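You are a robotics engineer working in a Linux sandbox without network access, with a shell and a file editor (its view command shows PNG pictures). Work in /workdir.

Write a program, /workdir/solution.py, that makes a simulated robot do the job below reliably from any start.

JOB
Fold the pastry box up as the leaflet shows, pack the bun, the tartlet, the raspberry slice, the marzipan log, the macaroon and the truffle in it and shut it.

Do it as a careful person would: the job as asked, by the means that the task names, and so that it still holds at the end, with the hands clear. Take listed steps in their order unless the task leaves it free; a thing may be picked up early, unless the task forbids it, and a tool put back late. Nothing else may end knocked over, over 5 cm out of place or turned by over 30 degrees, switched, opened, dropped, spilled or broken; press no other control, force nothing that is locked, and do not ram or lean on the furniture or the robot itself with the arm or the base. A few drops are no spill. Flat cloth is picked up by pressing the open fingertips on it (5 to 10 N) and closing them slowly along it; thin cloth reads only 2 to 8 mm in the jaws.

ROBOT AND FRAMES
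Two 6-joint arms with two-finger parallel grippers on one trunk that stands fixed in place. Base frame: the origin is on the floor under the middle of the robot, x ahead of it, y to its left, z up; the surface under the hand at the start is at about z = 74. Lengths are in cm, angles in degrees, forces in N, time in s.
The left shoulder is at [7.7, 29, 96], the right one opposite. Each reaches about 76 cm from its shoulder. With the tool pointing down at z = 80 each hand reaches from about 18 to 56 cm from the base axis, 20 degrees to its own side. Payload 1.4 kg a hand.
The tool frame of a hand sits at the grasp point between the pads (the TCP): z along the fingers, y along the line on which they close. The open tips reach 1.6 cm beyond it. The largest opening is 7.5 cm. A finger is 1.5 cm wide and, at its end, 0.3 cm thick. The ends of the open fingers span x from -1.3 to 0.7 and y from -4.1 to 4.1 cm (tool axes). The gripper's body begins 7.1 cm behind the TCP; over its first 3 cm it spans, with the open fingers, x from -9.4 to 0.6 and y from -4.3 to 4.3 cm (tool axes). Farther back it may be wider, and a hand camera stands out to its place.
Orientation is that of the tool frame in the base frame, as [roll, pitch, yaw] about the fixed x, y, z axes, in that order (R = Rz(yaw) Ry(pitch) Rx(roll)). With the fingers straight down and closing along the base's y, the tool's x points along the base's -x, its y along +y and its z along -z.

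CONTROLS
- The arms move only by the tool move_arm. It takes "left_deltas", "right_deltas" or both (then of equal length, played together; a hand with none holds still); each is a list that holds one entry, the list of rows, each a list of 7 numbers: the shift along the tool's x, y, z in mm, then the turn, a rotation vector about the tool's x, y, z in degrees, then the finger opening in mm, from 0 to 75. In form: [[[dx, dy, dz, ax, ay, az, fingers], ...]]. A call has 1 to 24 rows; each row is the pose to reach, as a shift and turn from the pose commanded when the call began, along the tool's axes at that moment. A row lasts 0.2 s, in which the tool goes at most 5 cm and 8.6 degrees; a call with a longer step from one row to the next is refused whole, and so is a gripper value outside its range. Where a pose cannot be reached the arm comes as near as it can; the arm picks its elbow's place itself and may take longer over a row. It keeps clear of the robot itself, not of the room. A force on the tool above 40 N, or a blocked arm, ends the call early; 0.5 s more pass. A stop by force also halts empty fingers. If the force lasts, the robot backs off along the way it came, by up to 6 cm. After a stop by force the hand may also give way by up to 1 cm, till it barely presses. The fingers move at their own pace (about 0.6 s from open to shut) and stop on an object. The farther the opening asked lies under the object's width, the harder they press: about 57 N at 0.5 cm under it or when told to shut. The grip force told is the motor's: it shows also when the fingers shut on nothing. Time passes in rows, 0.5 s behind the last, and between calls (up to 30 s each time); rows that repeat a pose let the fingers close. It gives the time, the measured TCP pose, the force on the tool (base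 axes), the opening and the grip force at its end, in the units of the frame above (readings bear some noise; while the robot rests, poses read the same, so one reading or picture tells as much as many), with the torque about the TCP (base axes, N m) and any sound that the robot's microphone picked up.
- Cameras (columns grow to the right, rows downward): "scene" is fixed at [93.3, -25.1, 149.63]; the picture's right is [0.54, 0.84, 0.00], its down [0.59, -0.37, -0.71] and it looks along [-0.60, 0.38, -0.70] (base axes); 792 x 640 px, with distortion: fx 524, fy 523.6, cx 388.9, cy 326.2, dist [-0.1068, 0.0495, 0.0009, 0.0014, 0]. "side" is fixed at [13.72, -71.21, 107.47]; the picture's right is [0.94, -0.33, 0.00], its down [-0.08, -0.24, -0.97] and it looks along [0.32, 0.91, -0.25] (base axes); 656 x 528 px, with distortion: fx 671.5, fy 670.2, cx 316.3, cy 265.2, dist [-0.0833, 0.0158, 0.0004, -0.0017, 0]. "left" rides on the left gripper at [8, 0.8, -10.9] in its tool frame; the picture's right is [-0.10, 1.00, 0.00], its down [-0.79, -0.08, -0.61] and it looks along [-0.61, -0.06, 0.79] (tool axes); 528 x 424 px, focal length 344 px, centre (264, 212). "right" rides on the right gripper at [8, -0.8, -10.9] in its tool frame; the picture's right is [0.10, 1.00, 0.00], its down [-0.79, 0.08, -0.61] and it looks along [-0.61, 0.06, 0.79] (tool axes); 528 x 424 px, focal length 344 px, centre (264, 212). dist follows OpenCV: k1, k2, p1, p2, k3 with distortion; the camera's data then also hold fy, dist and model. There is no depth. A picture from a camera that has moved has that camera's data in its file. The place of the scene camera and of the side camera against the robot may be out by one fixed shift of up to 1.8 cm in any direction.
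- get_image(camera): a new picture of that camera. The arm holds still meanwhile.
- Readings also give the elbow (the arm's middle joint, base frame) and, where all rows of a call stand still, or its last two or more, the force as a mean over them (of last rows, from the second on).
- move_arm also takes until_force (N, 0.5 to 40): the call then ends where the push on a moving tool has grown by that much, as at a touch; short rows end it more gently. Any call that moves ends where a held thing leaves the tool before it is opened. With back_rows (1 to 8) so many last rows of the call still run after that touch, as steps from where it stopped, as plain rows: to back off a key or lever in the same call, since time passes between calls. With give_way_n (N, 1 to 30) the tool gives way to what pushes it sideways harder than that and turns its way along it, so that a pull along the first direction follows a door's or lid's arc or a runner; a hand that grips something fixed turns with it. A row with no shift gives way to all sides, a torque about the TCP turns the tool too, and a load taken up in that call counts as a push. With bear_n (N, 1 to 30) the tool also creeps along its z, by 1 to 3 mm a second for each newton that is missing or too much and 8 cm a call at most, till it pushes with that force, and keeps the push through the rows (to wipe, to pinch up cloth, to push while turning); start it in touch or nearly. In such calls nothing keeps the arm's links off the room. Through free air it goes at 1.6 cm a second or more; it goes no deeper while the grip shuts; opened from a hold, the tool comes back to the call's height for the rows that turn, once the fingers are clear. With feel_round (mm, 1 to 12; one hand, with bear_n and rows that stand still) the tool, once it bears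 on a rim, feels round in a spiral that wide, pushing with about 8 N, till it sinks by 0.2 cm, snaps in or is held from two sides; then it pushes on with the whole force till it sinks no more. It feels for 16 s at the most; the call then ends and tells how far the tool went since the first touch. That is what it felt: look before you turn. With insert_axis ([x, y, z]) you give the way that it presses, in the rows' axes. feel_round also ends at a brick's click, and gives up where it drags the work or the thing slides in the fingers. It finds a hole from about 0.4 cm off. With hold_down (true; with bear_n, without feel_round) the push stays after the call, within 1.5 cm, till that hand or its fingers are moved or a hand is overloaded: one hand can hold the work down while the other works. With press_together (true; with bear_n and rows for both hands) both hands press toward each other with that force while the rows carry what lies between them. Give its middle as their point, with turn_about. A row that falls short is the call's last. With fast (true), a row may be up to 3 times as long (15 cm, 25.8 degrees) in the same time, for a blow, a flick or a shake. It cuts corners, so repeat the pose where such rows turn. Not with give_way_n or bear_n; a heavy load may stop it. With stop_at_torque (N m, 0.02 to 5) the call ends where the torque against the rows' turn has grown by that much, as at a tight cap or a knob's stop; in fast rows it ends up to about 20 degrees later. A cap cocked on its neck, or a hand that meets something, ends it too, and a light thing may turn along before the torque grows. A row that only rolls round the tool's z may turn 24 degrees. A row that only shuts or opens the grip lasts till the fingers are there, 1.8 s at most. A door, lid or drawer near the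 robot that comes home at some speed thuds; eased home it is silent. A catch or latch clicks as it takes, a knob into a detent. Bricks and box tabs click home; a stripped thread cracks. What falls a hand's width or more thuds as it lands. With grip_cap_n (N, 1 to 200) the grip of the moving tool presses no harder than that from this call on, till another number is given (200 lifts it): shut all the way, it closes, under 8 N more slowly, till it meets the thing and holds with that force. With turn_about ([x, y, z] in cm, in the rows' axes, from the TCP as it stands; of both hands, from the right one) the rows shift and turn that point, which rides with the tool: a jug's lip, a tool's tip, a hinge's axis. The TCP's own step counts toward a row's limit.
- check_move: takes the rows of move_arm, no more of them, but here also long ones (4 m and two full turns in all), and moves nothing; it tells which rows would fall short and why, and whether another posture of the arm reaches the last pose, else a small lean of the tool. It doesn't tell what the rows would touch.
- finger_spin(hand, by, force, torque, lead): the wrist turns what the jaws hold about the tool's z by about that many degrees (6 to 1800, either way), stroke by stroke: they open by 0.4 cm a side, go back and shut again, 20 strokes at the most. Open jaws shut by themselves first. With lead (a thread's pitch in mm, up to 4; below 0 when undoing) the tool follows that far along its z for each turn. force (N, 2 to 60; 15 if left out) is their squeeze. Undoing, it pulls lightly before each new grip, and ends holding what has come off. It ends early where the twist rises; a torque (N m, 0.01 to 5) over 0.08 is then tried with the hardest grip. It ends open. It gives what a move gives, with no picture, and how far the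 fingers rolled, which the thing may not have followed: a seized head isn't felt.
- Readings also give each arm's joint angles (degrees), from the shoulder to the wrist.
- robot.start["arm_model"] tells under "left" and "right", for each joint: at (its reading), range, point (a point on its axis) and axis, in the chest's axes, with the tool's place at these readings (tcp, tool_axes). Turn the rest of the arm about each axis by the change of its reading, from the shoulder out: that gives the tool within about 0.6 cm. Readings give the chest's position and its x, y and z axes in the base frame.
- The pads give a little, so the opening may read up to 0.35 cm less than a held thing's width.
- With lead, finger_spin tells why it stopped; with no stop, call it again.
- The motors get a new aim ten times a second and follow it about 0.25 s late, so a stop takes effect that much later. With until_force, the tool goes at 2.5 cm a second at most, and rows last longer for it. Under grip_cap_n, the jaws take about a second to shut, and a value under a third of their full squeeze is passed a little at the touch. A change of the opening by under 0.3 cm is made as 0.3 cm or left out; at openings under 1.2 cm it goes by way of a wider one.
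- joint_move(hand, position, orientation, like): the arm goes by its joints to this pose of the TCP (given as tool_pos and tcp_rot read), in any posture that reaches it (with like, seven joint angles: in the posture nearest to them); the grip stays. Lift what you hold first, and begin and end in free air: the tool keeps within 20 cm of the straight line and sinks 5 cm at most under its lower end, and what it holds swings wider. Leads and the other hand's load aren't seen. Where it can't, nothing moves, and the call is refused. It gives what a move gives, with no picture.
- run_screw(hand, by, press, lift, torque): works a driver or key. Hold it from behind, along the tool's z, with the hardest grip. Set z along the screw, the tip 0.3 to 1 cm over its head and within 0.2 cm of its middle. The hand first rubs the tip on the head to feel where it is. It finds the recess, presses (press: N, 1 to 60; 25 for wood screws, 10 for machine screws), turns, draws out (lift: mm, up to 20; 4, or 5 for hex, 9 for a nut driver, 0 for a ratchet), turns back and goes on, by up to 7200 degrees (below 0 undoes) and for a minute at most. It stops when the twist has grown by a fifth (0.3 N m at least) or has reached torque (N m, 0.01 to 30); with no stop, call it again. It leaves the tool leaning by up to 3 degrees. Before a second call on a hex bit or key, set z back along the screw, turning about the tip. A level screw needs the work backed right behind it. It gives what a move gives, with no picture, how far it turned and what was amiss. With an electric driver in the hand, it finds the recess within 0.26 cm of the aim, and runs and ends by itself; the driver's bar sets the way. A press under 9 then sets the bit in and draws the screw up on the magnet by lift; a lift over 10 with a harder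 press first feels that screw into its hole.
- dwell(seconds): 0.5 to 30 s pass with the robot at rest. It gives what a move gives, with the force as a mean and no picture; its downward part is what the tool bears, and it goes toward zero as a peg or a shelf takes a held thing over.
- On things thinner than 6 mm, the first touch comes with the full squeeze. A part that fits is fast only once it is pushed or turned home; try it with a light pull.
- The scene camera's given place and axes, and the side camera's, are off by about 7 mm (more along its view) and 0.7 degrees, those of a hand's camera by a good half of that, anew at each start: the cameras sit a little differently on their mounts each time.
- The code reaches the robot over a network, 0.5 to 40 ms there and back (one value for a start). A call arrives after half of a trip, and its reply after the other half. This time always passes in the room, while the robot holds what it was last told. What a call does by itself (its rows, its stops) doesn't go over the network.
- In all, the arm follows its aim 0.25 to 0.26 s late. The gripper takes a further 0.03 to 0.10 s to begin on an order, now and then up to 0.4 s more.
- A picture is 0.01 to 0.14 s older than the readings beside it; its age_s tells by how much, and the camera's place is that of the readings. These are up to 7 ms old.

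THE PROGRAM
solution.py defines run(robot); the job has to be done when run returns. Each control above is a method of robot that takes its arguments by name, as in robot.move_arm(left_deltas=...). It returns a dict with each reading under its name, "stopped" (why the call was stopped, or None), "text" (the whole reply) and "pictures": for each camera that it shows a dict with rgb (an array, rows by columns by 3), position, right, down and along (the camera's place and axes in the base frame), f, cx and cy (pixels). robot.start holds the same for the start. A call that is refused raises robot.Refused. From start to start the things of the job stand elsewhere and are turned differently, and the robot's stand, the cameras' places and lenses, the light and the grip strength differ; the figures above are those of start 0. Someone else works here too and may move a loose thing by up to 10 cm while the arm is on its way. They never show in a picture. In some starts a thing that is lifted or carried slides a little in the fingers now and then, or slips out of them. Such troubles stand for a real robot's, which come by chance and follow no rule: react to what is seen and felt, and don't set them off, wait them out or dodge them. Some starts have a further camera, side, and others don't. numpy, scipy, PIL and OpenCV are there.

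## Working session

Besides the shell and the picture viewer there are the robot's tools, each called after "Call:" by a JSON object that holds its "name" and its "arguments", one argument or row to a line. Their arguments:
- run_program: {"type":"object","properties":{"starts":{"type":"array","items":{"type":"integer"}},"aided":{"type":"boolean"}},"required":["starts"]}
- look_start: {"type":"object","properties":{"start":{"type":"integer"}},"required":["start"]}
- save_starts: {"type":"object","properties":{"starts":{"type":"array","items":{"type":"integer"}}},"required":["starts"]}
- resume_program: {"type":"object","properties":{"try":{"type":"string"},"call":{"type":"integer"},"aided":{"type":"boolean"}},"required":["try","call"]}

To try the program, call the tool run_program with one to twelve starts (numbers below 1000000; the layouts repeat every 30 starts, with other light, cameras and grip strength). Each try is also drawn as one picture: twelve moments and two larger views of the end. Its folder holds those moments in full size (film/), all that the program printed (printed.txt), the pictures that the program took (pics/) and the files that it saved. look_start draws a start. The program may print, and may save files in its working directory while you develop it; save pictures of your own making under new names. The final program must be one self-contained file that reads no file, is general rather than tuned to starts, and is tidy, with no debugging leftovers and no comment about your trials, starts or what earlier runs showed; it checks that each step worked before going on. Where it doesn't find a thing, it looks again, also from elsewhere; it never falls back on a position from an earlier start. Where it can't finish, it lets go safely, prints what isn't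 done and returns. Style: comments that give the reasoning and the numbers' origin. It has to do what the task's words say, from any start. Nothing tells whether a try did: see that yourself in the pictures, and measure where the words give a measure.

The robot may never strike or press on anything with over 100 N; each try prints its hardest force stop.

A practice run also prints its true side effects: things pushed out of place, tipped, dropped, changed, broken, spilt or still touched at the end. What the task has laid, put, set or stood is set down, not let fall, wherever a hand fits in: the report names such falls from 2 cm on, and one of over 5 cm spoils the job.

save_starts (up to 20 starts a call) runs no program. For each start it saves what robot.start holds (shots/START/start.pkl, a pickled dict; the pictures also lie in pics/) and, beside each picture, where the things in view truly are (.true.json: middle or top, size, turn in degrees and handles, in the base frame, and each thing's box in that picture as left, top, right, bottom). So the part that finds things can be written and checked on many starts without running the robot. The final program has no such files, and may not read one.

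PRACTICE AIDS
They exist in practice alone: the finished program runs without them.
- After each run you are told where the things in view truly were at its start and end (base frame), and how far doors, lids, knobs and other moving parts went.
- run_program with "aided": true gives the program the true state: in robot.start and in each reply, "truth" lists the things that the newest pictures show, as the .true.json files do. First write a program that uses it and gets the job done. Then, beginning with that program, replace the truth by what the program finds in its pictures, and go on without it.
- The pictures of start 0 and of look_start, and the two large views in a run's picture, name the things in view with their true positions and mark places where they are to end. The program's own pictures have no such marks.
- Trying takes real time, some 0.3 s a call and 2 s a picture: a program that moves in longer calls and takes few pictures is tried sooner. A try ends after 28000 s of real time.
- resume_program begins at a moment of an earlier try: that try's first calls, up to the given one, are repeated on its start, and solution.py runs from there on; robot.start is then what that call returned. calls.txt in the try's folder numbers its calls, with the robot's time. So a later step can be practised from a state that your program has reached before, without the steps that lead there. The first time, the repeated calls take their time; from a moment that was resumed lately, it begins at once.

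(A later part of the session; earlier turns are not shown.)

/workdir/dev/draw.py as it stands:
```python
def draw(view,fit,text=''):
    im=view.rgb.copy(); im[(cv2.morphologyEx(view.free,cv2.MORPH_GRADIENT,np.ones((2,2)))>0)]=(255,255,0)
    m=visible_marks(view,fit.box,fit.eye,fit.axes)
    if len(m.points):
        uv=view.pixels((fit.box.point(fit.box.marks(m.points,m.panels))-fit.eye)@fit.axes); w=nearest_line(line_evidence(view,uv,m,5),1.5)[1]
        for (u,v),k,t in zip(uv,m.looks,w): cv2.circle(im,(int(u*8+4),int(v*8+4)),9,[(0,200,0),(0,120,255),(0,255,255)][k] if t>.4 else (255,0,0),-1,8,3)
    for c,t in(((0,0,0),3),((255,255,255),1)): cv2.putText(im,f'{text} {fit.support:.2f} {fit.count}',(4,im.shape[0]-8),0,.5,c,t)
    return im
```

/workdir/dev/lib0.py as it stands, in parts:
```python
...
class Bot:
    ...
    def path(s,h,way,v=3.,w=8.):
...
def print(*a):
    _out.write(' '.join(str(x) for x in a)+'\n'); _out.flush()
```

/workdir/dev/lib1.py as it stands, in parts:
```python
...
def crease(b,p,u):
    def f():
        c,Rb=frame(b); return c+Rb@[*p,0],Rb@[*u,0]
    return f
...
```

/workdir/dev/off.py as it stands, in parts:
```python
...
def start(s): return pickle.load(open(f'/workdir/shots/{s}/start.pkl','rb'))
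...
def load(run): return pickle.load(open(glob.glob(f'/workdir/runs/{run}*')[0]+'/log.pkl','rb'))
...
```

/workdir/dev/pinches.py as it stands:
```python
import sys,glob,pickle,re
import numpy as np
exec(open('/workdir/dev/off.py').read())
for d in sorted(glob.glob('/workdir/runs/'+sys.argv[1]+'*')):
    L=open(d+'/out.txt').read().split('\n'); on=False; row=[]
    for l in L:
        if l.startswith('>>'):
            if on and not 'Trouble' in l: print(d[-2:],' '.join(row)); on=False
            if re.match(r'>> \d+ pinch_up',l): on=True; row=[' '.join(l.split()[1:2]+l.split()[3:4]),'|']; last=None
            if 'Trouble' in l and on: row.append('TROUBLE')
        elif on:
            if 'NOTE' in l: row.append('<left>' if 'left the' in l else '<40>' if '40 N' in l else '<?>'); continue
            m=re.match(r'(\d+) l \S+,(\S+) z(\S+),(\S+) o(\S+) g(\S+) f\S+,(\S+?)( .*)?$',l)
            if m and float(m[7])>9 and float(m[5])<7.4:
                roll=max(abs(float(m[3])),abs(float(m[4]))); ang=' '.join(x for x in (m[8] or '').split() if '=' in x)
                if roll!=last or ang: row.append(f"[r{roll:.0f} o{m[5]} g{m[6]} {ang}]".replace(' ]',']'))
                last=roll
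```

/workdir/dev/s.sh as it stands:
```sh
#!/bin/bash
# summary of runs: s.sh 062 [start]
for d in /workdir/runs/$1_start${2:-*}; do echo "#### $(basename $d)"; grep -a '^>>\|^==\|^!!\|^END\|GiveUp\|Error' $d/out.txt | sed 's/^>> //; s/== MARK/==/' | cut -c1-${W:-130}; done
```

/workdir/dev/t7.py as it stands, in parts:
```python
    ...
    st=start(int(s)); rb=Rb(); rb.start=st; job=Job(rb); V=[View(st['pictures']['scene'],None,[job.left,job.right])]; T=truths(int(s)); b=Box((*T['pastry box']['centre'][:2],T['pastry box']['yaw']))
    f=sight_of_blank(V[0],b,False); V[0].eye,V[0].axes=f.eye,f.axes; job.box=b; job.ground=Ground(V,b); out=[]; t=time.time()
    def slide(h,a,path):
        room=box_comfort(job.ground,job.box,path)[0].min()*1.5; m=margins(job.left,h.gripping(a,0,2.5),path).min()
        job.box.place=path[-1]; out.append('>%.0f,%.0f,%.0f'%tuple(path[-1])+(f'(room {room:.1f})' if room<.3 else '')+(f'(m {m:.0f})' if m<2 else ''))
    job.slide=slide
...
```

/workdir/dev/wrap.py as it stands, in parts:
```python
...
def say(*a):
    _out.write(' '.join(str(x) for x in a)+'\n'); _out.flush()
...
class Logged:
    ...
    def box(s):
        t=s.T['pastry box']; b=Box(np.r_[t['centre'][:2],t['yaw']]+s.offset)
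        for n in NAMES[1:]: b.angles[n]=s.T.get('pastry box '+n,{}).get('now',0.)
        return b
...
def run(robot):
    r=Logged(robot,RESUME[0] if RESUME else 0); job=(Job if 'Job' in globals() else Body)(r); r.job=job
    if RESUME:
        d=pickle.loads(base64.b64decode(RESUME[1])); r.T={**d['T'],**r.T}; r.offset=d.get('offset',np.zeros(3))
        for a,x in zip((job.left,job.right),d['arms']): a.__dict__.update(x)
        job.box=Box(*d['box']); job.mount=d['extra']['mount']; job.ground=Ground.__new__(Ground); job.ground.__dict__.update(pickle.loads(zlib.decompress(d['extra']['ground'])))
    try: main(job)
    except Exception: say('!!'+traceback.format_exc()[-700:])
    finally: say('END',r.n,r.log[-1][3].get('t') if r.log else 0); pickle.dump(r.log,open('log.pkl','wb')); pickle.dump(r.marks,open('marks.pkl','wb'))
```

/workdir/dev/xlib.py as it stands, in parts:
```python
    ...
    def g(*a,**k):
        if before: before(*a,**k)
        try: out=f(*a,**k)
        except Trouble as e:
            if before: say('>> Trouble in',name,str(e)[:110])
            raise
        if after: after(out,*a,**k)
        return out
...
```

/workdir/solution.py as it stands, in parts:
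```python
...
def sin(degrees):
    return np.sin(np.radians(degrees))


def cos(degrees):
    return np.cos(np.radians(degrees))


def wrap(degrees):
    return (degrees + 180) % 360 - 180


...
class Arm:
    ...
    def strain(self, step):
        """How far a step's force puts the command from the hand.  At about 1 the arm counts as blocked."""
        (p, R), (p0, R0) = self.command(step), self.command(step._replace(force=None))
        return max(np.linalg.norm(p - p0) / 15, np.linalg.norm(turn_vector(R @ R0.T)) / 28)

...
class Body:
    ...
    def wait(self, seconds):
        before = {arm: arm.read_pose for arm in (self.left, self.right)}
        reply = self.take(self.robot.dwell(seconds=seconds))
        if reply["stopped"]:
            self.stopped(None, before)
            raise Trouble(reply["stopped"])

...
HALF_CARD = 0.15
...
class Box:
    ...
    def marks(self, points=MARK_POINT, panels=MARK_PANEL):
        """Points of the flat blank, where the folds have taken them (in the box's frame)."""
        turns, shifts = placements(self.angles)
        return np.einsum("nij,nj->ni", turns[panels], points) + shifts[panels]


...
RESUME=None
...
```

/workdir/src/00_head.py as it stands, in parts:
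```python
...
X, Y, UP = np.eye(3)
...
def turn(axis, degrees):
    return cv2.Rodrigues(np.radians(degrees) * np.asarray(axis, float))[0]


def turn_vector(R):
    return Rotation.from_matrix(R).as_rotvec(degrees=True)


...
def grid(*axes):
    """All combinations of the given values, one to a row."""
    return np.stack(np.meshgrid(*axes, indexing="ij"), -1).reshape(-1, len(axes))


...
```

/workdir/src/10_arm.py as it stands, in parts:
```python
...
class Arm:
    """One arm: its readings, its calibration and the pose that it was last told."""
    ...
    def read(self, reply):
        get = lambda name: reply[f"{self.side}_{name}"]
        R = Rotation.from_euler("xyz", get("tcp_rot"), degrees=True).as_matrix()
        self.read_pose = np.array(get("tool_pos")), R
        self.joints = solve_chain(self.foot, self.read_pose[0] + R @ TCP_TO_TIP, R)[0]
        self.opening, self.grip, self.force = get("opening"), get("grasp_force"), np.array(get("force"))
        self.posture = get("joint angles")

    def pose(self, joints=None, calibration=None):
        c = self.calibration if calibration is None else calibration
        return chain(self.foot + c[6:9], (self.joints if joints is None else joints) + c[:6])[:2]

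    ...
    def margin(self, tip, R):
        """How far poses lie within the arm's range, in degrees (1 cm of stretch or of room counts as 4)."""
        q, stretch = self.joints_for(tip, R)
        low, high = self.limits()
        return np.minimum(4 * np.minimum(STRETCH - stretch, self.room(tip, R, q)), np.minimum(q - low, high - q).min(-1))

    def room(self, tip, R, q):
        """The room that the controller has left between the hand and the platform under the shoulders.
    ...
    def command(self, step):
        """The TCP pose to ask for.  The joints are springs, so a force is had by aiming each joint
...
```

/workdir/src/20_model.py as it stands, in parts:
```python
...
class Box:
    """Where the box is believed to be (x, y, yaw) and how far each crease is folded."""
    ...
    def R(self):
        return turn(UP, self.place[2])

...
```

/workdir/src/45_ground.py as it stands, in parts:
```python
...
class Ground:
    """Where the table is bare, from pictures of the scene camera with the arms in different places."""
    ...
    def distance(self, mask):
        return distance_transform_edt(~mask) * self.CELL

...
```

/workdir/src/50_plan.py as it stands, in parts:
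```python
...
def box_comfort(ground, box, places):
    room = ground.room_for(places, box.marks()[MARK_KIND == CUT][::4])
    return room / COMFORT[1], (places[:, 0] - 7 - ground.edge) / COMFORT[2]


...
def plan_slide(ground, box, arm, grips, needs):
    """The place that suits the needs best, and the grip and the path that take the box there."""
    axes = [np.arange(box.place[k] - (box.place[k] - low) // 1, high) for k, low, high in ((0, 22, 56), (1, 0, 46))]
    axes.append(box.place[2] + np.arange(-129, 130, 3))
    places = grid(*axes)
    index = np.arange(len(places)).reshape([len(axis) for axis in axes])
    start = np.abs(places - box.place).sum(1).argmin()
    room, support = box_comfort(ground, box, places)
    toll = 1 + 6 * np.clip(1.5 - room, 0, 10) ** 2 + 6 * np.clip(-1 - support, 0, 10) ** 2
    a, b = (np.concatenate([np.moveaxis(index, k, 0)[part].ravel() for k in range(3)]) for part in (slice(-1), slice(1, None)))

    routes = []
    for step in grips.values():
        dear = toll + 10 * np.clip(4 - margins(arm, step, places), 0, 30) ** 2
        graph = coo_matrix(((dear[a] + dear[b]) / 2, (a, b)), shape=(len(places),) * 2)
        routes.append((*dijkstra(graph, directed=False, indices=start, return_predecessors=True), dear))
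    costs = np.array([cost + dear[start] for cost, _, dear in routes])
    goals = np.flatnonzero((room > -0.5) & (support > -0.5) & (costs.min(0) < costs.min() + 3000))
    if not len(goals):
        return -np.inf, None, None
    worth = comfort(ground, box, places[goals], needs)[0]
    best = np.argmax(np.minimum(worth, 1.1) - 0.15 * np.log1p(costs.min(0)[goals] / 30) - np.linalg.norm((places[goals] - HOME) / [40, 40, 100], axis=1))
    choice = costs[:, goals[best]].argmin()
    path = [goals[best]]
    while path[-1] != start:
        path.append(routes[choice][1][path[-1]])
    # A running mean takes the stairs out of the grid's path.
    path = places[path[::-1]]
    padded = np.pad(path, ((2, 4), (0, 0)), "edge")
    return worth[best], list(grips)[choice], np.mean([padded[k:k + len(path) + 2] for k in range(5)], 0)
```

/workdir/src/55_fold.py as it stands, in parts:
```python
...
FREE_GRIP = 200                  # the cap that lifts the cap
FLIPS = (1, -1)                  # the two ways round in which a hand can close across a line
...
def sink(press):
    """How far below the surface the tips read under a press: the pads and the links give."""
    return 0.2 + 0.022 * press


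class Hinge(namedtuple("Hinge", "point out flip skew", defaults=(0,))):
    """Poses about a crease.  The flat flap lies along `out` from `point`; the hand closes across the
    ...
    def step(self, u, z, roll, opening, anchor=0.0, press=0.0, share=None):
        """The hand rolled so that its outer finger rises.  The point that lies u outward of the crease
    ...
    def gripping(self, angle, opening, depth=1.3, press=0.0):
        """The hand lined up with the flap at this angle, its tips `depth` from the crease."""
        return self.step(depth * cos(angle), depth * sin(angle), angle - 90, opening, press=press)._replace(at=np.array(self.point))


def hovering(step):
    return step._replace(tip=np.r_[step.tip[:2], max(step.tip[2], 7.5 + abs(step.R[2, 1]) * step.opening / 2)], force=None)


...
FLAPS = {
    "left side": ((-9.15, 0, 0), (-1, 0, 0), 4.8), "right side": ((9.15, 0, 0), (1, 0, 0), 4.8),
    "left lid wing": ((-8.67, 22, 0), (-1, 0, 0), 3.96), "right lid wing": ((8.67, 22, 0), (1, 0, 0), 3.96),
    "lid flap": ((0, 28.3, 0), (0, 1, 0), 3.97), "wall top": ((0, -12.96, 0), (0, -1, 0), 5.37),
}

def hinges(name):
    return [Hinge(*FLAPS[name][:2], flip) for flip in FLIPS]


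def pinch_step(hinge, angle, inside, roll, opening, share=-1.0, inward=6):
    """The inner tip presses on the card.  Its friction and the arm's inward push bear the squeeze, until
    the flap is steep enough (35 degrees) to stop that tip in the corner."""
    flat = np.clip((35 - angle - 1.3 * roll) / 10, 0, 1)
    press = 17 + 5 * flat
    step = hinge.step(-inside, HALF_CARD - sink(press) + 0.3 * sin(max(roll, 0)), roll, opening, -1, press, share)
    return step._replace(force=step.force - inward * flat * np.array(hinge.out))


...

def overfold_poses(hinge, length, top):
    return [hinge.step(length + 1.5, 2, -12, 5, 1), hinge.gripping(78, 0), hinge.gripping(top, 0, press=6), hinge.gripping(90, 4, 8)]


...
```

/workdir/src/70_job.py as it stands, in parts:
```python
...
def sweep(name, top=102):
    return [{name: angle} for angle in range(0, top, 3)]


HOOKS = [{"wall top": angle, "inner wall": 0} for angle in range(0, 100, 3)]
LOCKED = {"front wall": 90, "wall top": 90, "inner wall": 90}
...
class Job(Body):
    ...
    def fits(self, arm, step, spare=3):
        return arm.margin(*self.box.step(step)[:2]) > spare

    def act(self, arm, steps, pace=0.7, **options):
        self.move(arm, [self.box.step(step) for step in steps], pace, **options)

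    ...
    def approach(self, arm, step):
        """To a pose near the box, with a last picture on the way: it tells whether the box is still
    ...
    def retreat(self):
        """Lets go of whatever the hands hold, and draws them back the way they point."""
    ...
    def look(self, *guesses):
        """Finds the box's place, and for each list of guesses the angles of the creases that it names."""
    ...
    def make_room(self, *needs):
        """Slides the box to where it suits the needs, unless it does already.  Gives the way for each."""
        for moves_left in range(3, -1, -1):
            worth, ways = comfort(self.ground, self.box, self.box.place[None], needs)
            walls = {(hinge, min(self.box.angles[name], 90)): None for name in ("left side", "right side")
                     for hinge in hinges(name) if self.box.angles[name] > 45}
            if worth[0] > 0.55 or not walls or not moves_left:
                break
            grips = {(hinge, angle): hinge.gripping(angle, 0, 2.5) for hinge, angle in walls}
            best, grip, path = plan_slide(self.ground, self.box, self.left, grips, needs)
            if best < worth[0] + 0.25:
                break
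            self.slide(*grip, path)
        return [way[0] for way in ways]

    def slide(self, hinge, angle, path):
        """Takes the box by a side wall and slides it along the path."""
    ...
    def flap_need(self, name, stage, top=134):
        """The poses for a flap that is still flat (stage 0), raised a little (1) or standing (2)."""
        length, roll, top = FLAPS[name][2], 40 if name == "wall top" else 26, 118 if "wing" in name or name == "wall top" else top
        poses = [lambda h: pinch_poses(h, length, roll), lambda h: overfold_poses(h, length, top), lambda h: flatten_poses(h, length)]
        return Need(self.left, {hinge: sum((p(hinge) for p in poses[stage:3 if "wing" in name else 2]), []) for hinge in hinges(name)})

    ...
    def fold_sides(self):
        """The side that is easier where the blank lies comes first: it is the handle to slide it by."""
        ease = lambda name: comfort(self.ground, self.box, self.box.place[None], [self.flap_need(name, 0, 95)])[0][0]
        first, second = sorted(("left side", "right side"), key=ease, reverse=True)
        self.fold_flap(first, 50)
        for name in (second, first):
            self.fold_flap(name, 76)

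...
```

View /tmp/m.png

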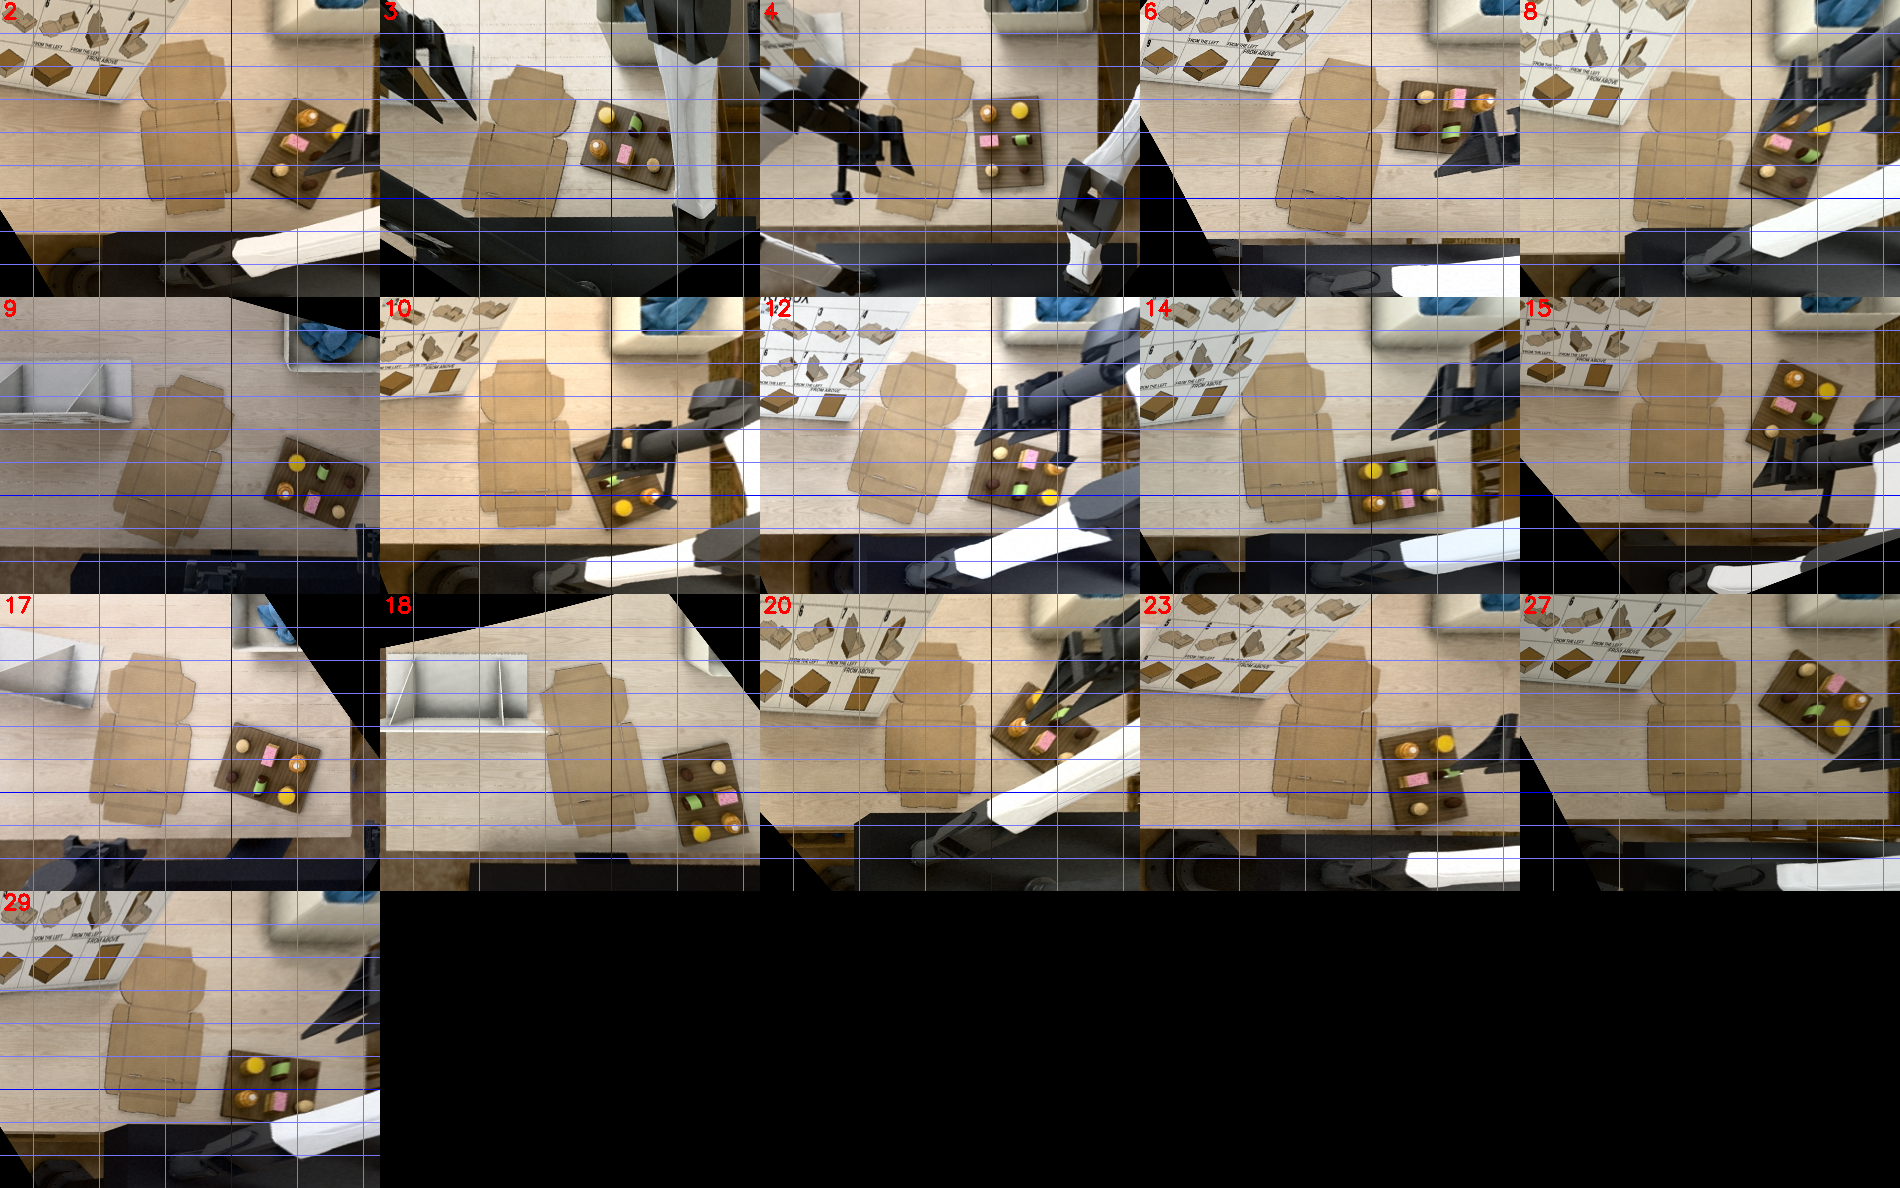

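```bash
cd /workdir && python - <<'EOF'
p='src/50_plan.py'; s=open(p).read()
s=s.replace("toll = 1 + 6 * np.clip(1.5 - room, 0, 10) ** 2 + 6 * np.clip(-1 - support, 0, 10) ** 2","toll = 1 + 10 * np.clip(1.5 - room, 0, 10) ** 2 + 4 * np.clip(-2 - support, 0, 10) ** 2")
s=s.replace("- 0.15 * np.log1p(costs.min(0)[goals] / 30) -","- 0.1 * np.log1p(costs.min(0)[goals] / 30) - costs.min(0)[goals] / 1000 -")
s=s.replace("costs.min() + 3000","costs.min() + 6000")
open(p,'w').write(s)
p='src/70_job.py'; s=open(p).read()
old=s[s.index("            walls = {(hinge"):s.index("            best, grip, path = plan_slide")]
new='''            walls = [(hinge._replace(point=hinge.point + along * Y), min(self.box.angles[name], 90)) for name in SIDES
                     for hinge in hinges(name) for along in (0, -4, 4) if self.box.angles[name] > 45]
            if worth[0] > 0.55 or not walls or not moves_left:
                break
            grips = [hinge.gripping(angle, 0, 2.5) for hinge, angle in walls]
'''
s=s.replace(old,new).replace("self.slide(*grip, path)","self.slide(*walls[grip], path)")
s=s.replace('HOOKS = [','SIDES = "left side", "right side"\nHOOKS = [',1).replace('sorted(("left side", "right side"), key','sorted(SIDES, key')
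open(p,'w').write(s)
p='src/50_plan.py'; s=open(p).read()
s=s.replace("for step in grips.values():","for step in grips:").replace("list(grips)[choice]","choice")
open(p,'w').write(s)
p='dev/t7.py'; s=open(p).read()
s=s.replace("out=[]; t=time.time()","""out=[]; t=time.time(); g=job.ground
    P=np.array([T[k]['centre'][:2] for k in('bun','tartlet','raspberry slice','marzipan log','macaroon','truffle') if k in T]); 
    if 'pastry board' in T: c=np.array(T['pastry board']['centre'][:2]); yaw=T['pastry board']['yaw']
    else: c=P.mean(0); yaw=T[[k for k in('raspberry slice','marzipan log') if k in T][0]]['yaw']
    q=(grid(g.XS,g.YS)-c)@turn(UP,yaw)[:2,:2]; board=((abs(q[:,0])<10)&(abs(q[:,1])<13.5)).reshape(g.board.shape); by=g.distance(board)<8
    free=((g.room[0]>0)|by)&~board; g.room=[g.distance(~k)-g.distance(k) for k in(free,free|by)]; bd=Ground.__new__(Ground); bd.room=[g.distance(board)-g.distance(~board),g.room[1]+99]""")
s=s.replace("job.box.place=path[-1]; out.append('>%.0f,%.0f,%.0f'%tuple(path[-1])+(f'(room {room:.1f})' if room<.3 else '')","rb=box_comfort(bd,job.box,path)[0].min()*1.5; job.box.place=path[-1]; out.append('>%.0f,%.0f,%.0f'%tuple(path[-1])+(f'(room {room:.1f} board {rb:.1f})' if room<.5 else '')")
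open(p,'w').write(s)
EOF
(python dev/t7.py 14 10 12 8 3 4 2 6 > /tmp/o1 2>&1 &  python dev/t7.py 23 29 9 15 17 18 20 27 > /tmp/o2 2>&1; wait); cat /tmp/o1 /tmp/o2 | cut -c1-250
```

```text
Traceback (most recent call last):
  File "/workdir/dev/t7.py", line 22, in <module>
    go('ears',[hold_need(job.right,0,-16.5,-45),*(ear_need(job.left,n) for n in EARS)],**dict.fromkeys(EARS,85))
    ~~^^^^^^^^^^^^^^^^^^^^^^^^^^^^^^^^^^^^^^^^^^^^^^^^^^^^^^^^^^^^^^^^^^^^^^^^^^^^^^^^^^^^^^^^^^^^^^^^^^^^^^^^^^
  File "/workdir/dev/t7.py", line 17, in go
    try: job.make_room(*needs)
         ~~~~~~~~~~~~~^^^^^^^^
  File "<string>", line 1522, in make_room
  File "/workdir/dev/t7.py", line 14, in slide
    rb=box_comfort(bd,job.box,path)[0].min()*1.5; job.box.place=path[-1]; out.append('>%.0f,%.0f,%.0f'%tuple(path[-1])+(f'(room {room:.1f} board {rb:.1f})' if room<.5 else '')+(f'(m {m:.0f})' if m<2 else ''))
       ~~~~~~~~~~~^^^^^^^^^^^^^^^^^
  File "<string>", line 847, in box_comfort
AttributeError: 'Ground' object has no attribute 'edge'
Traceback (most recent call last):
  File "/workdir/dev/t7.py", line 22, in <module>
    go('ears',[hold_need(job.right,0,-16.5,-45),*(ear_need(job.left,n) for n in EARS)],**dict.fromkeys(EARS,85))
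    ~~^^^^^^^^^^^^^^^^^^^^^^^^^^^^^^^^^^^^^^^^^^^^^^^^^^^^^^^^^^^^^^^^^^^^^^^^^^^^^^^^^^^^^^^^^^^^^^^^^^^^^^^^^^
  File "/workdir/dev/t7.py", line 17, in go
    try: job.make_room(*needs)
         ~~~~~~~~~~~~~^^^^^^^^
  File "<string>", line 1522, in make_room
  File "/workdir/dev/t7.py", line 14, in slide
    rb=box_comfort(bd,job.box,path)[0].min()*1.5; job.box.place=path[-1]; out.append('>%.0f,%.0f,%.0f'%tuple(path[-1])+(f'(room {room:.1f} board {rb:.1f})' if room<.5 else '')+(f'(m {m:.0f})' if m<2 else ''))
       ~~~~~~~~~~~^^^^^^^^^^^^^^^^^
  File "<string>", line 847, in box_comfort
AttributeError: 'Ground' object has no attribute 'edge'
```

```bash
cd /workdir && sed -i 's/bd=Ground.__new__(Ground);/bd=Ground.__new__(Ground); bd.edge=0;/' dev/t7.py; (python dev/t7.py 14 10 12 8 3 4 2 6 > /tmp/o1 2>&1 &  python dev/t7.py 23 29 9 15 17 18 20 27 > /tmp/o2 2>&1; wait); cat /tmp/o1 /tmp/o2 | cut -c1-250
```

```text
14 e18 lS rS >39,29,7 ears hook >34,26,10 front >38,20,-5 lg rg lp lid 12s
10 e18 lS rS >37,29,-1 ears hook >35,25,5 front >39,22,-4 lg rg lp lid 12s
12 e18 rS >40,25,18 lS >39,26,3 ears hook >37,22,0 front >35,16,-12 lg >35,21,3 rg lp lid 16s
8 e13 lS rS >37,26,-1 ears hook >37,23,-1 front >33,16,-16 lg >36,22,5 rg lp lid 14s
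3 e23 lS rS >37,30,-2 ears hook >37,24,1 front >39,22,-5 lg rg lp lid 12s
4 e23 rS >38,18,-66 lS >37,24,-6(room -4.3 board 0.5) ears!0.3 >35,25,-12 hook >38,22,-6 front >42,18,0 lg >51,28,39 rg >43,28,6(room -0.2 board 10.1) lp >42,23,3 lid 28s
2 e18 lS >31,12,-60 rS >37,23,0 ears hook front >38,23,-6 lg rg lp lid 11s
6 e18 lS rS >38,22,0 ears hook front >38,22,-6 lg rg lp lid 9s
23 e18 lS rS >36,25,0 ears hook front >39,22,-3 lg >37,22,0 rg lp lid 11s
29 e18 lS rS >38,26,0 ears hook >37,22,0 front >38,22,-6 lg rg lp lid 13s
9 e13 lS rS >37,24,2 ears hook front >33,8,-16 lg >36,21,5 rg lp lid 10s
15 e24 lS rS >37,23,0 ears hook front >39,22,-3 lg rg lp lid 8s
17 e18 lS rS >38,25,-3 ears hook >37,23,0 front >38,23,-6 lg >37,22,0 rg lp lid 15s
18 e13 lS!-0.3 >37,12,-92 rS >36,24,4 ears hook front >23,1,-44 lg rg lp >37,22,1 lid 12s
20 e18 rS >40,22,19 lS >36,23,1 ears hook front >32,3,-17 lg rg >37,22,1 lp lid 12s
27 e24 lS >37,22,0 rS ears hook front >39,22,-3 lg rg lp lid 6s
```

```bash
cd /workdir && cat > /tmp/a.py <<'EOF'
exec(open('/workdir/dev/off.py').read())
arm=Arm('left',start(22)); box=Box((38,22,-4))
for name in('right side','left side','right lid wing','left lid wing','lid flap','wall top'):
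  for h in hinges(name):
    L=FLAPS[name][2]; row=[]
    for roll in(0,10,20,28):
        st=box.step(pinch_step(h,0,2,roll,L+2)); (p,R),(p0,R0)=arm.command(st),arm.command(st._replace(force=None))
        row.append('%.0fcm/%.0f m%.0f'%(np.linalg.norm(p-p0),np.linalg.norm(turn_vector(R@R0.T)),arm.margin(st.tip,st.R)))
    print(name,h.flip,row)
EOF
python /tmp/a.py; grep -h -a -i 'block' runs/*/out.txt | head -5
```

```text
right side 1 ['9cm/15 m36', '12cm/21 m42', '14cm/25 m43', '9cm/15 m43']
right side -1 ['10cm/17 m26', '13cm/23 m26', '15cm/27 m26', '9cm/17 m26']
left side 1 ['2cm/6 m11', '4cm/9 m19', '6cm/13 m25', '4cm/6 m26']
left side -1 ['2cm/5 m9', '4cm/9 m16', '6cm/14 m24', '4cm/7 m30']
right lid wing 1 ['11cm/19 m12', '14cm/25 m11', '16cm/29 m11', '10cm/19 m11']
right lid wing -1 ['9cm/15 m25', '11cm/20 m41', '13cm/23 m57', '8cm/14 m57']
left lid wing 1 ['3cm/4 m21', '4cm/8 m28', '6cm/12 m36', '4cm/6 m25']
left lid wing -1 ['3cm/7 m1', '4cm/8 m4', '5cm/11 m7', '4cm/6 m10']
lid flap 1 ['7cm/9 m38', '8cm/13 m47', '9cm/15 m47', '5cm/9 m47']
lid flap -1 ['10cm/18 m-22', '12cm/22 m-26', '13cm/25 m-29', '9cm/16 m-31']
wall top 1 ['10cm/17 m-26', '11cm/21 m-30', '12cm/23 m-34', '8cm/15 m-37']
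wall top -1 ['6cm/7 m36', '7cm/11 m37', '8cm/13 m37', '5cm/7 m38']
STOPPED stopped in row 5 (left hand): the arm was blocked (hand on something outside); the commanded pose is now the measured one
STOPPED stopped in row 5 (left hand): the arm was blocked (hand on something outside); the commanded pose is now the measured one
STOPPED stopped in row 7 (left hand): the arm was blocked (hand on something outside); the commanded pose is now the measured one
STOPPED stopped in row 4 (left hand): the arm was blocked (hand on something outside); the commanded pose is now the measured one
STOPPED stopped in row 4 (left hand): the arm was blocked (hand on something outside); the commanded pose is now the measured one
```

```bash
cd /workdir && cat > dev/build.py <<'EOF'
import sys,glob,pickle,base64
src=''.join(open(f).read() for f in sorted(glob.glob('/workdir/src/*.py')))
res=None
if len(sys.argv)>2:
    d=glob.glob(f'/workdir/runs/{sys.argv[2]}*')[0]; M=pickle.load(open(d+'/marks.pkl','rb'))
    if sys.argv[3].isdigit():
        n=int(sys.argv[3]); D=pickle.loads(max([m for m in M.values() if m[0]<=n],key=lambda m:m[0])[1]); log=pickle.load(open(d+'/log.pkl','rb'))
        st=[e for e in log if e[0]==n+1][0][4]; D['T']=[e for e in log if e[0]==n][0][5]; D['box']=(st['place'],st['angles']); D['arms']=[dict(calibration=c,sure=False) for c in st['cal']]; b=pickle.dumps(D)
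    else: n,b=M[sys.argv[3]]
    res=(n,base64.b64encode(b).decode()); print('resume',d.split('/')[-1],n)
code=src+open('/workdir/dev/wrap.py').read()+open('/workdir/dev/xlib.py').read()+f'\nRESUME={res!r}\n'+open(f'/workdir/dev/{sys.argv[1]}.py').read()
compile(code,'s','exec'); open('/workdir/solution.py','w').write(code)
EOF
python - <<'EOF'
p='/workdir/dev/wrap.py'; s=open(p).read()
s=s.replace("    try: main(job)","        r.marks['resumed']=(RESUME[0],base64.b64decode(RESUME[1]))\n    try: main(job)")
s=s.replace("except Exception: say('!!'+traceback.format_exc()[-700:])","except GiveUp as e: say('!! GiveUp',e)\n    except Exception: say('!!'+traceback.format_exc()[-900:])")
open(p,'w').write(s)
p='/workdir/src/55_fold.py'; s=open(p).read()
a=s.index("def pinch_step("); b=s.index("def overfold_poses")
new='''def pinch_step(hinge, inside, roll, opening, press=19, share=-1.0, inward=3):
    """The inner tip presses on the card, `inside` the crease.  Its friction and the arm's inward push
    bear the squeeze."""
    step = hinge.step(-inside, HALF_CARD - sink(press) + 0.3 * sin(max(roll, 0)), roll, opening, -1, press, share)
    return step._replace(force=step.force - inward * np.array(hinge.out))


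def pinch_poses(hinge, length):
    landing = pinch_step(hinge, 6.8 - length, 0, 7.5)
    return [hovering(landing), landing, pinch_step(hinge, 1.5, 26, length + 1.5)]


def pinch_up(job, hinge, length, angle, top=28, squeeze=6):
    """Lifts a flap off the table.  The inner tip holds the blank down inside the crease, the outer one
    squeezes on the flap's edge, and the hand rolls about the inner one.  The squeeze is too light to
    buckle the card."""
    arm, level = job.left, -2.3                           # the inner tip stands on card, the outer on the table
    reach, shut = length * cos(angle), length - 0.3
    inside = min(6.8 - reach, 2.4)
    wide, snug = inside + reach + 0.7, inside + reach + 0.1
    job.approach(arm, hinge.step(-inside, max(1.2, length * sin(angle) + 0.6), level, wide, -1))
    # The fingers close under a light press only: under the full one they judder and jam.
    job.act(arm, [hinge.step(-inside, 0, level, wide, -1), pinch_step(hinge, inside, -3, wide, 7, -0.3, 0)], 0.2)
    job.act(arm, [pinch_step(hinge, inside, -3, snug, 7, -0.3, 0)] * 2 + [pinch_step(hinge, inside, -3, snug, share=-0.7, inward=0)], 0.25)
    job.act(arm, [pinch_step(hinge, inside, -3, snug, share=-0.7)._replace(opening=shut)] * 4, 0.3, grip_cap_n=squeeze + 3)
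    for roll in np.linspace(0, top, 4)[1:]:
        inside = max(arm.opening - length + 0.1, 0)
        steps = [pinch_step(hinge, inside, roll, arm.opening, press, inward=press - 16) for press in (19, 18, 17, 16, 15, 14)]
        steps = [step for step in steps if job.fits(arm, step, 2) and arm.strain(job.box.step(step)) < 0.9]
        if not steps:
            break
        job.act(arm, [steps[0]._replace(opening=shut)], 0.15, grip_cap_n=squeeze)
        job.wait(5 if roll == top else 0.5)
    # The press goes first: opening under it would wedge the inner tip into the table.
    job.act(arm, [hinge.step(-inside, 0.1, roll, arm.opening, -1)._replace(opening=shut)], 0.4)
    job.act(arm, [hinge.step(-inside, 0.8, roll, min(arm.opening + 1.5, 7.5), -1), hinge.step(-inside, 2.5, 10, 7.5, -1), hinge.step(-inside, 7, 0, 7.5, -1)],
            grip_cap_n=FREE_GRIP)


'''
s=s[:a]+new+s[b:]
s=s.replace('''def hinges(name):
    return [Hinge(*FLAPS[name][:2], flip) for flip in FLIPS]''','''def hinges(name):
    """At the wall top the fingers' plates have to pass between the ears, so they are set in the middle."""
    point, out, _ = FLAPS[name]
    return [Hinge(tuple(point + (2.7 * flip * X if name == "wall top" else 0 * X)), out, flip) for flip in FLIPS]''')
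open(p,'w').write(s)
p='/workdir/src/70_job.py'; s=open(p).read()
s=s.replace("pinch_poses(h, length, roll)","pinch_poses(h, length)").replace('''length, roll, top = FLAPS[name][2], 40 if name == "wall top" else 26, 118''','''length, top = FLAPS[name][2], 118''')
s=s.replace("hinge._replace(point=hinge.point + along * Y)","hinge._replace(point=tuple(hinge.point + along * Y))")
open(p,'w').write(s)
EOF
cat > dev/x6.py <<'EOF'
TRUE_ANGLES=True
def main(job):
    for name,flip,sq in (('right side',-1,6),('right lid wing',-1,6),('left lid wing',1,4),('lid flap',1,8),('wall top',-1,6)):
        h=[h for h in hinges(name) if h.flip==flip][0]
        try: pinch_up(job,h,FLAPS[name][2],0,squeeze=sq)
        except Trouble: job.retreat()
        job.look(HOOKS if name=='wall top' else sweep(name))
EOF
python dev/build.py x6 062_start22 93
```

```text
resume 062_start22 93
```

Call:
{"name": "resume_program", "arguments": {
  "try": "062_start22",
  "call": 93,
  "aided": true
}}

```text
start 22: the program ran to its end; ended at 422 s after 104 calls; force stops 0; side effects: none; picture: runs/063_start22/film.png
truly, at the start (base frame, cm): pastry box middle [40.8, 15.5, 74.1], turned -17.0 degrees; bun middle [51.7, -13.5, 75.8], turned -70.0 degrees; pastry box inside top [40.9, 15.7, 74.3], turned -17.0 degrees; tartlet middle [54.9, -22.6, 75.6], turned -70.0 degrees; raspberry slice middle [43.7, -16.4, 75.7], turned -70.0 degrees; marzipan log middle [46.9, -25.4, 75.9], turned -70.0 degrees; macaroon middle [35.7, -19.3, 75.9], turned -70.0 degrees; truffle middle [38.9, -28.3, 75.9], turned -70.0 degrees; pastry board middle [45.3, -20.9, 74.4], turned -70.0 degrees; pastry box left front ear middle [26.7, 8.5, 74.1], turned to -0.0 degrees (shut 90.0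, open 0.0); pastry box wall top middle [37.0, 2.8, 74.1], turned to -0.0 degrees (shut 90.0, open 0.0); pastry box front wall middle [37.8, 5.4, 74.1], turned to -0.0 degrees (shut 90.0, open 0.0); pastry box inner wall middle [36.3, 0.2, 74.1], turned to -0.0 degrees (shut 90.0, open 0.0); pastry box left side middle [29.8, 18.8, 74.1], turned to 0.0 degrees (shut 90.0, open 0.0); pastry box right front ear middle [48.8, 1.9, 74.1], turned to -0.0 degrees (shut 90.0, open 0.0); pastry box left back ear middle [32.8, 28.9, 74.1], turned to 0.0 degrees (shut 90.0, open 0.0)
truly, at the end (base frame, cm): pastry box middle [39.6, 20.6, 74.2], turned -3.0 degrees; bun middle [51.7, -13.5, 75.8], turned -70.0 degrees; pastry box inside top [39.6, 20.8, 74.3], turned -3.0 degrees; tartlet middle [54.9, -22.6, 75.6], turned -70.0 degrees; raspberry slice middle [43.7, -16.4, 75.7], turned -70.0 degrees; marzipan log middle [46.9, -25.4, 75.9], turned -70.0 degrees; macaroon middle [35.7, -19.3, 75.9], turned -70.0 degrees; truffle middle [38.9, -28.3, 75.9], turned -70.0 degrees; pastry box right side middle [51.2, 19.9, 74.2], turned to 0.4 degrees (shut 90.0, open 0.0); pastry box back wall middle [40.2, 31.2, 74.2], turned to -0.0 degrees (shut 90.0, open 0.0); pastry box left side middle [29.8, 21.2, 76.5], turned to 73.8 degrees (shut 90.0, open 0.0); pastry box right back ear middle [51.7, 30.5, 74.2], turned to 0.2 degrees (shut 90.0, open 0.0); pastry box front wall middle [39.0, 10.0, 74.2], turned to -0.0 degrees (shut 90.0, open 0.0); pastry box left back ear middle [30.4, 31.7, 76.5], turned to 0.1 degrees (shut 90.0, open 0.0); pastry box right front ear middle [50.5, 9.2, 74.2], turned to 0.2 degrees (shut 90.0, open 0.0); pastry box wall top middle [38.9,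 7.3, 74.2], turned to 0.7 degrees (shut 90.0, open 0.0)
truly, parts that move: pastry box left front ear turns from 90 (shut) to 0 (open) degrees: -0 at the start, -0 to -0 on the way, -0 at the end; pastry box wall top turns from 90 (shut) to 0 (open) degrees: -0 at the start, -0 to 7.3 on the way, 0.7 at the end; pastry box front wall turns from 90 (shut) to 0 (open) degrees: -0 at the start, -0.1 to 1 on the way, -0 at the end; pastry box inner wall turns from 90 (shut) to 0 (open) degrees: -0 at the start, -0.5 to 7.2 on the way, -0.5 at the end; pastry box left side turns from 90 (shut) to 0 (open) degrees: 0 at the start, 0 to 127.3 on the way, 73.8 at the end; pastry box right front ear turns from 90 (shut) to 0 (open) degrees: -0 at the start, -0 to 0.3 on the way, 0.2 at the end; pastry box left back ear turns from 90 (shut) to 0 (open) degrees: 0 at the start, 0 to 0.1 on the way, 0.1 at the end; pastry box back wall turns from 90 (shut) to 0 (open) degrees: -0 at the start, -0.2 to 0.9 on the way, -0 at the end
```

```bash
cd /workdir && python dev/pinches.py 063 | cut -c1-330; dev/s.sh 063 | grep -v pinch_up
```

```text
22 93 H9,0f-1 | [r2 o6.90 g0] [r3 o6.23 g12] [r8 o5.51 g4 rS=14] [r15 o4.33 g0 rS=0] [r24 o4.33 g0]
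22 116 H9,22f-1 | [r2 o6.48 g0] [r3 o5.62 g11 rW=1] [r8 o3.74 g0] [r14 o3.72 g0] [r15 o3.72 g0] [r23 o3.70 g0]
22 137 H-9,22f1 | [r1 o6.42 g1] [r2 o5.91 g11] [r8 o3.74 g0] [r15 o3.72 g0] [r24 o3.70 g0]
22 157 H0,28f1 | [r2 o6.54 g1] [r8 o5.85 g7 LF=17] [r18 o5.22 g8 LF=28] [r27 o4.85 g6 LF=38]
22 177 H-3,-13f-1 | [r2 o6.90 g1] [r9 o6.06 g7 T=7 I=7] [r18 o5.15 g0 T=1 I=-0] [r25 o5.11 g0]
#### 063_start22
116 look @38.4,21.6,-4 err -0.1,-0.0,-0.1 rS=-2/0 s0.94
137 look @38.4,21.6,-4 err -0.1,-0.0,-0.2 rW=1/2 s0.94
157 look @38.2,21.5,-4 err -0.3,-0.1,-0.9 lW=-3/0 s0.97
177 look @38.1,20.9,-4 err -0.2,-0.1,-1.1 LF=19/18 s0.94
197 look @38.3,20.9,-4 err -0.0,-0.1,-0.7 T=-0/1 I=0/-0 s0.91
END 197 None
```

```bash
cd /workdir && f=runs/063_start22/out.txt; awk '($1>=97 && $1<=108) ||($1>=120 && $1<=127)||($1>=160 && $1<=169)||($1>=181 && $1<=188)' $f | cut -c1-110; python - <<'EOF'
exec(open('/workdir/dev/off.py').read())
log=load('063_start22'); arm=Arm('left',start(22))
for n,name,k,rep,st,T in log:
    if n in(99,100,101,122,123,124,162,163,164):
        arm.calibration=st['cal'][0]; arm.read(rep); tip,R=arm.pose(); h=R[:,1]*arm.opening/2; print(n,'tips z',round((tip+h)[2]-74,2),round((tip-h)[2]-74,2),'y',R[:,1].round(2), 'tilt x %.1f'%np.degrees(R[2,0]))
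EOF
```

```text
97 l 10.8,0.1,8.10 z-2,-0 o7.50 g0 f0,1,0
99 l 11.1,0.0,1.50 z-2,-0 o7.50 g0 f-4,-0,1
100 l 10.9,-0.0,1.17 z-2,-0 o7.50 g0 f-3,1,-0
101 l 10.9,0.1,-0.37 z-3,1 o7.49 g0 f-8,0,8
102 l 11.0,0.0,-0.62 z-2,1 o6.90 g0 f4,0,18 @38.6,21.6,-2.9 t0
103 l 10.4,-0.0,-0.69 z-3,1 o6.23 g12 f3,1,18
104 l 10.4,-0.1,-0.26 z8,0 o5.51 g4 f4,0,18 rS=14
105 l 10.4,0.1,-0.26 z8,0 o5.51 g3 f5,1,18 @38.4,21.7,-3.9 t0
106 l 9.6,0.1,-0.13 z15,0 o4.33 g0 f5,1,18 rS=0
107 l 9.6,0.1,-0.14 z15,0 o4.33 g0 f3,1,19
108 l 9.5,0.1,0.11 z24,-0 o4.33 g0 f2,1,21
120 l 9.9,21.9,1.46 z-2,0 o7.11 g0 f-2,-1,2
121 l 9.9,21.9,1.07 z-2,-0 o7.11 g0 f2,1,0
122 l 9.8,22.1,-0.39 z-3,0 o7.09 g0 f-9,-5,8
123 l 9.8,22.2,-0.64 z-2,1 o6.48 g0 f-3,-2,18
124 l 9.6,22.3,-0.68 z-3,1 o5.62 g11 f3,0,18 rW=1
125 l 9.4,22.0,-0.29 z8,1 o3.74 g0 f3,2,18 @38.5,21.7,-2.9 t0
126 l 9.3,22.1,-0.30 z8,1 o3.74 g0 f2,0,18
127 l 9.0,22.0,-0.25 z14,0 o3.72 g0 f3,1,20
160 l 0.4,29.4,1.38 z0,-2 o7.03 g0 f2,1,1
161 l 0.2,29.2,0.97 z-0,-2 o7.03 g0 f0,-2,-1
162 l 0.4,29.4,-0.34 z0,-2 o7.01 g0 f-7,-6,8
163 l 0.5,29.3,-0.54 z-0,-2 o6.54 g1 f-1,-1,20
164 l 0.5,29.0,-0.56 z0,-2 o5.95 g11 f1,3,19
165 l 0.5,28.8,0.04 z1,8 o5.85 g7 f3,7,17 LF=17
166 l 0.5,28.8,0.03 z1,8 o5.85 g7 f1,5,19
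167 l 0.5,28.9,0.43 z1,18 o5.22 g8 f-1,3,19 LF=28
168 l 0.5,28.9,0.44 z1,18 o5.22 g8 f1,4,18
169 l 0.5,28.8,0.75 z1,27 o4.85 g6 f1,4,18 LF=38
181 l -3.0,-15.4,0.95 z-0,2 o7.50 g0 f-1,1,0
182 l -2.9,-15.6,-0.25 z0,2 o7.49 g0 f-3,3,8
183 l -2.8,-15.4,-0.45 z0,2 o6.90 g1 f-1,0,20
184 l -2.8,-15.0,-0.45 z0,2 o6.40 g7 f2,-4,19 @38.3,20.7,-2.9 t0
185 l -2.8,-15.0,0.13 z0,-9 o6.06 g7 f0,-4,19 T=7 I=7
186 l -2.8,-15.0,0.13 z0,-9 o6.06 g7 f-0,-3,19
187 l -2.8,-14.9,0.44 z0,-18 o5.15 g0 f1,-2,18 T=1 I=-0 @38.3,21.0,-2.9 t0
188 l -2.8,-14.9,0.43 z0,-18 o5.15 g0 f0,-3,19
99 tips z 1.78 1.52 y [-1.    0.07  0.03] tilt x 0.1
100 tips z 1.48 1.17 y [-1.    0.07  0.04] tilt x 0.1
101 tips z -0.04 -0.41 y [-1.    0.07  0.05] tilt x -0.5
122 tips z -0.07 -0.42 y [-1.    0.07  0.05] tilt x -0.3
123 tips z -0.35 -0.62 y [-1.    0.07  0.04] tilt x -0.7
124 tips z -0.39 -0.68 y [-1.    0.07  0.05] tilt x -0.8
162 tips z -0.33 -0.05 y [ 0.06  1.   -0.04] tilt x -0.1
163 tips z -0.5 -0.28 y [ 0.07  1.   -0.03] tilt x -0.0
164 tips z -0.53 -0.29 y [ 0.07  1.   -0.04] tilt x -0.1
```

```bash
cd /workdir && python - <<'EOF'
p='/workdir/src/55_fold.py'; s=open(p).read()
s=s.replace("top=28, squeeze=6):","top=28, slack=0.7, squeeze=11):").replace("length * cos(angle), length - 0.3","length * cos(angle), length - slack")
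s=s.replace("grip_cap_n=squeeze + 3","grip_cap_n=squeeze").replace("press=19, share=-1.0, inward=3","press=22, share=-1.0, inward=5")
s=s.replace("press, inward=press - 16) for press in (19, 18, 17, 16, 15, 14)]","press, inward=press - 17) for press in range(22, 15, -1)]")
open(p,'w').write(s)
EOF
cat > dev/x6.py <<'EOF'
TRUE_ANGLES=True
def main(job):
    for name,flip,sq in (('right side',-1,11),('right lid wing',-1,11),('left lid wing',1,11),('lid flap',1,11),('wall top',-1,11)):
        h=[h for h in hinges(name) if h.flip==flip][0]
        try: pinch_up(job,h,FLAPS[name][2],0,squeeze=sq,slack=.1 if name=='wall top' else .7)
        except Trouble: job.retreat()
        job.look(HOOKS if name=='wall top' else sweep(name))
EOF
python dev/build.py x6 062_start22 93
```

```text
resume 062_start22 93
```

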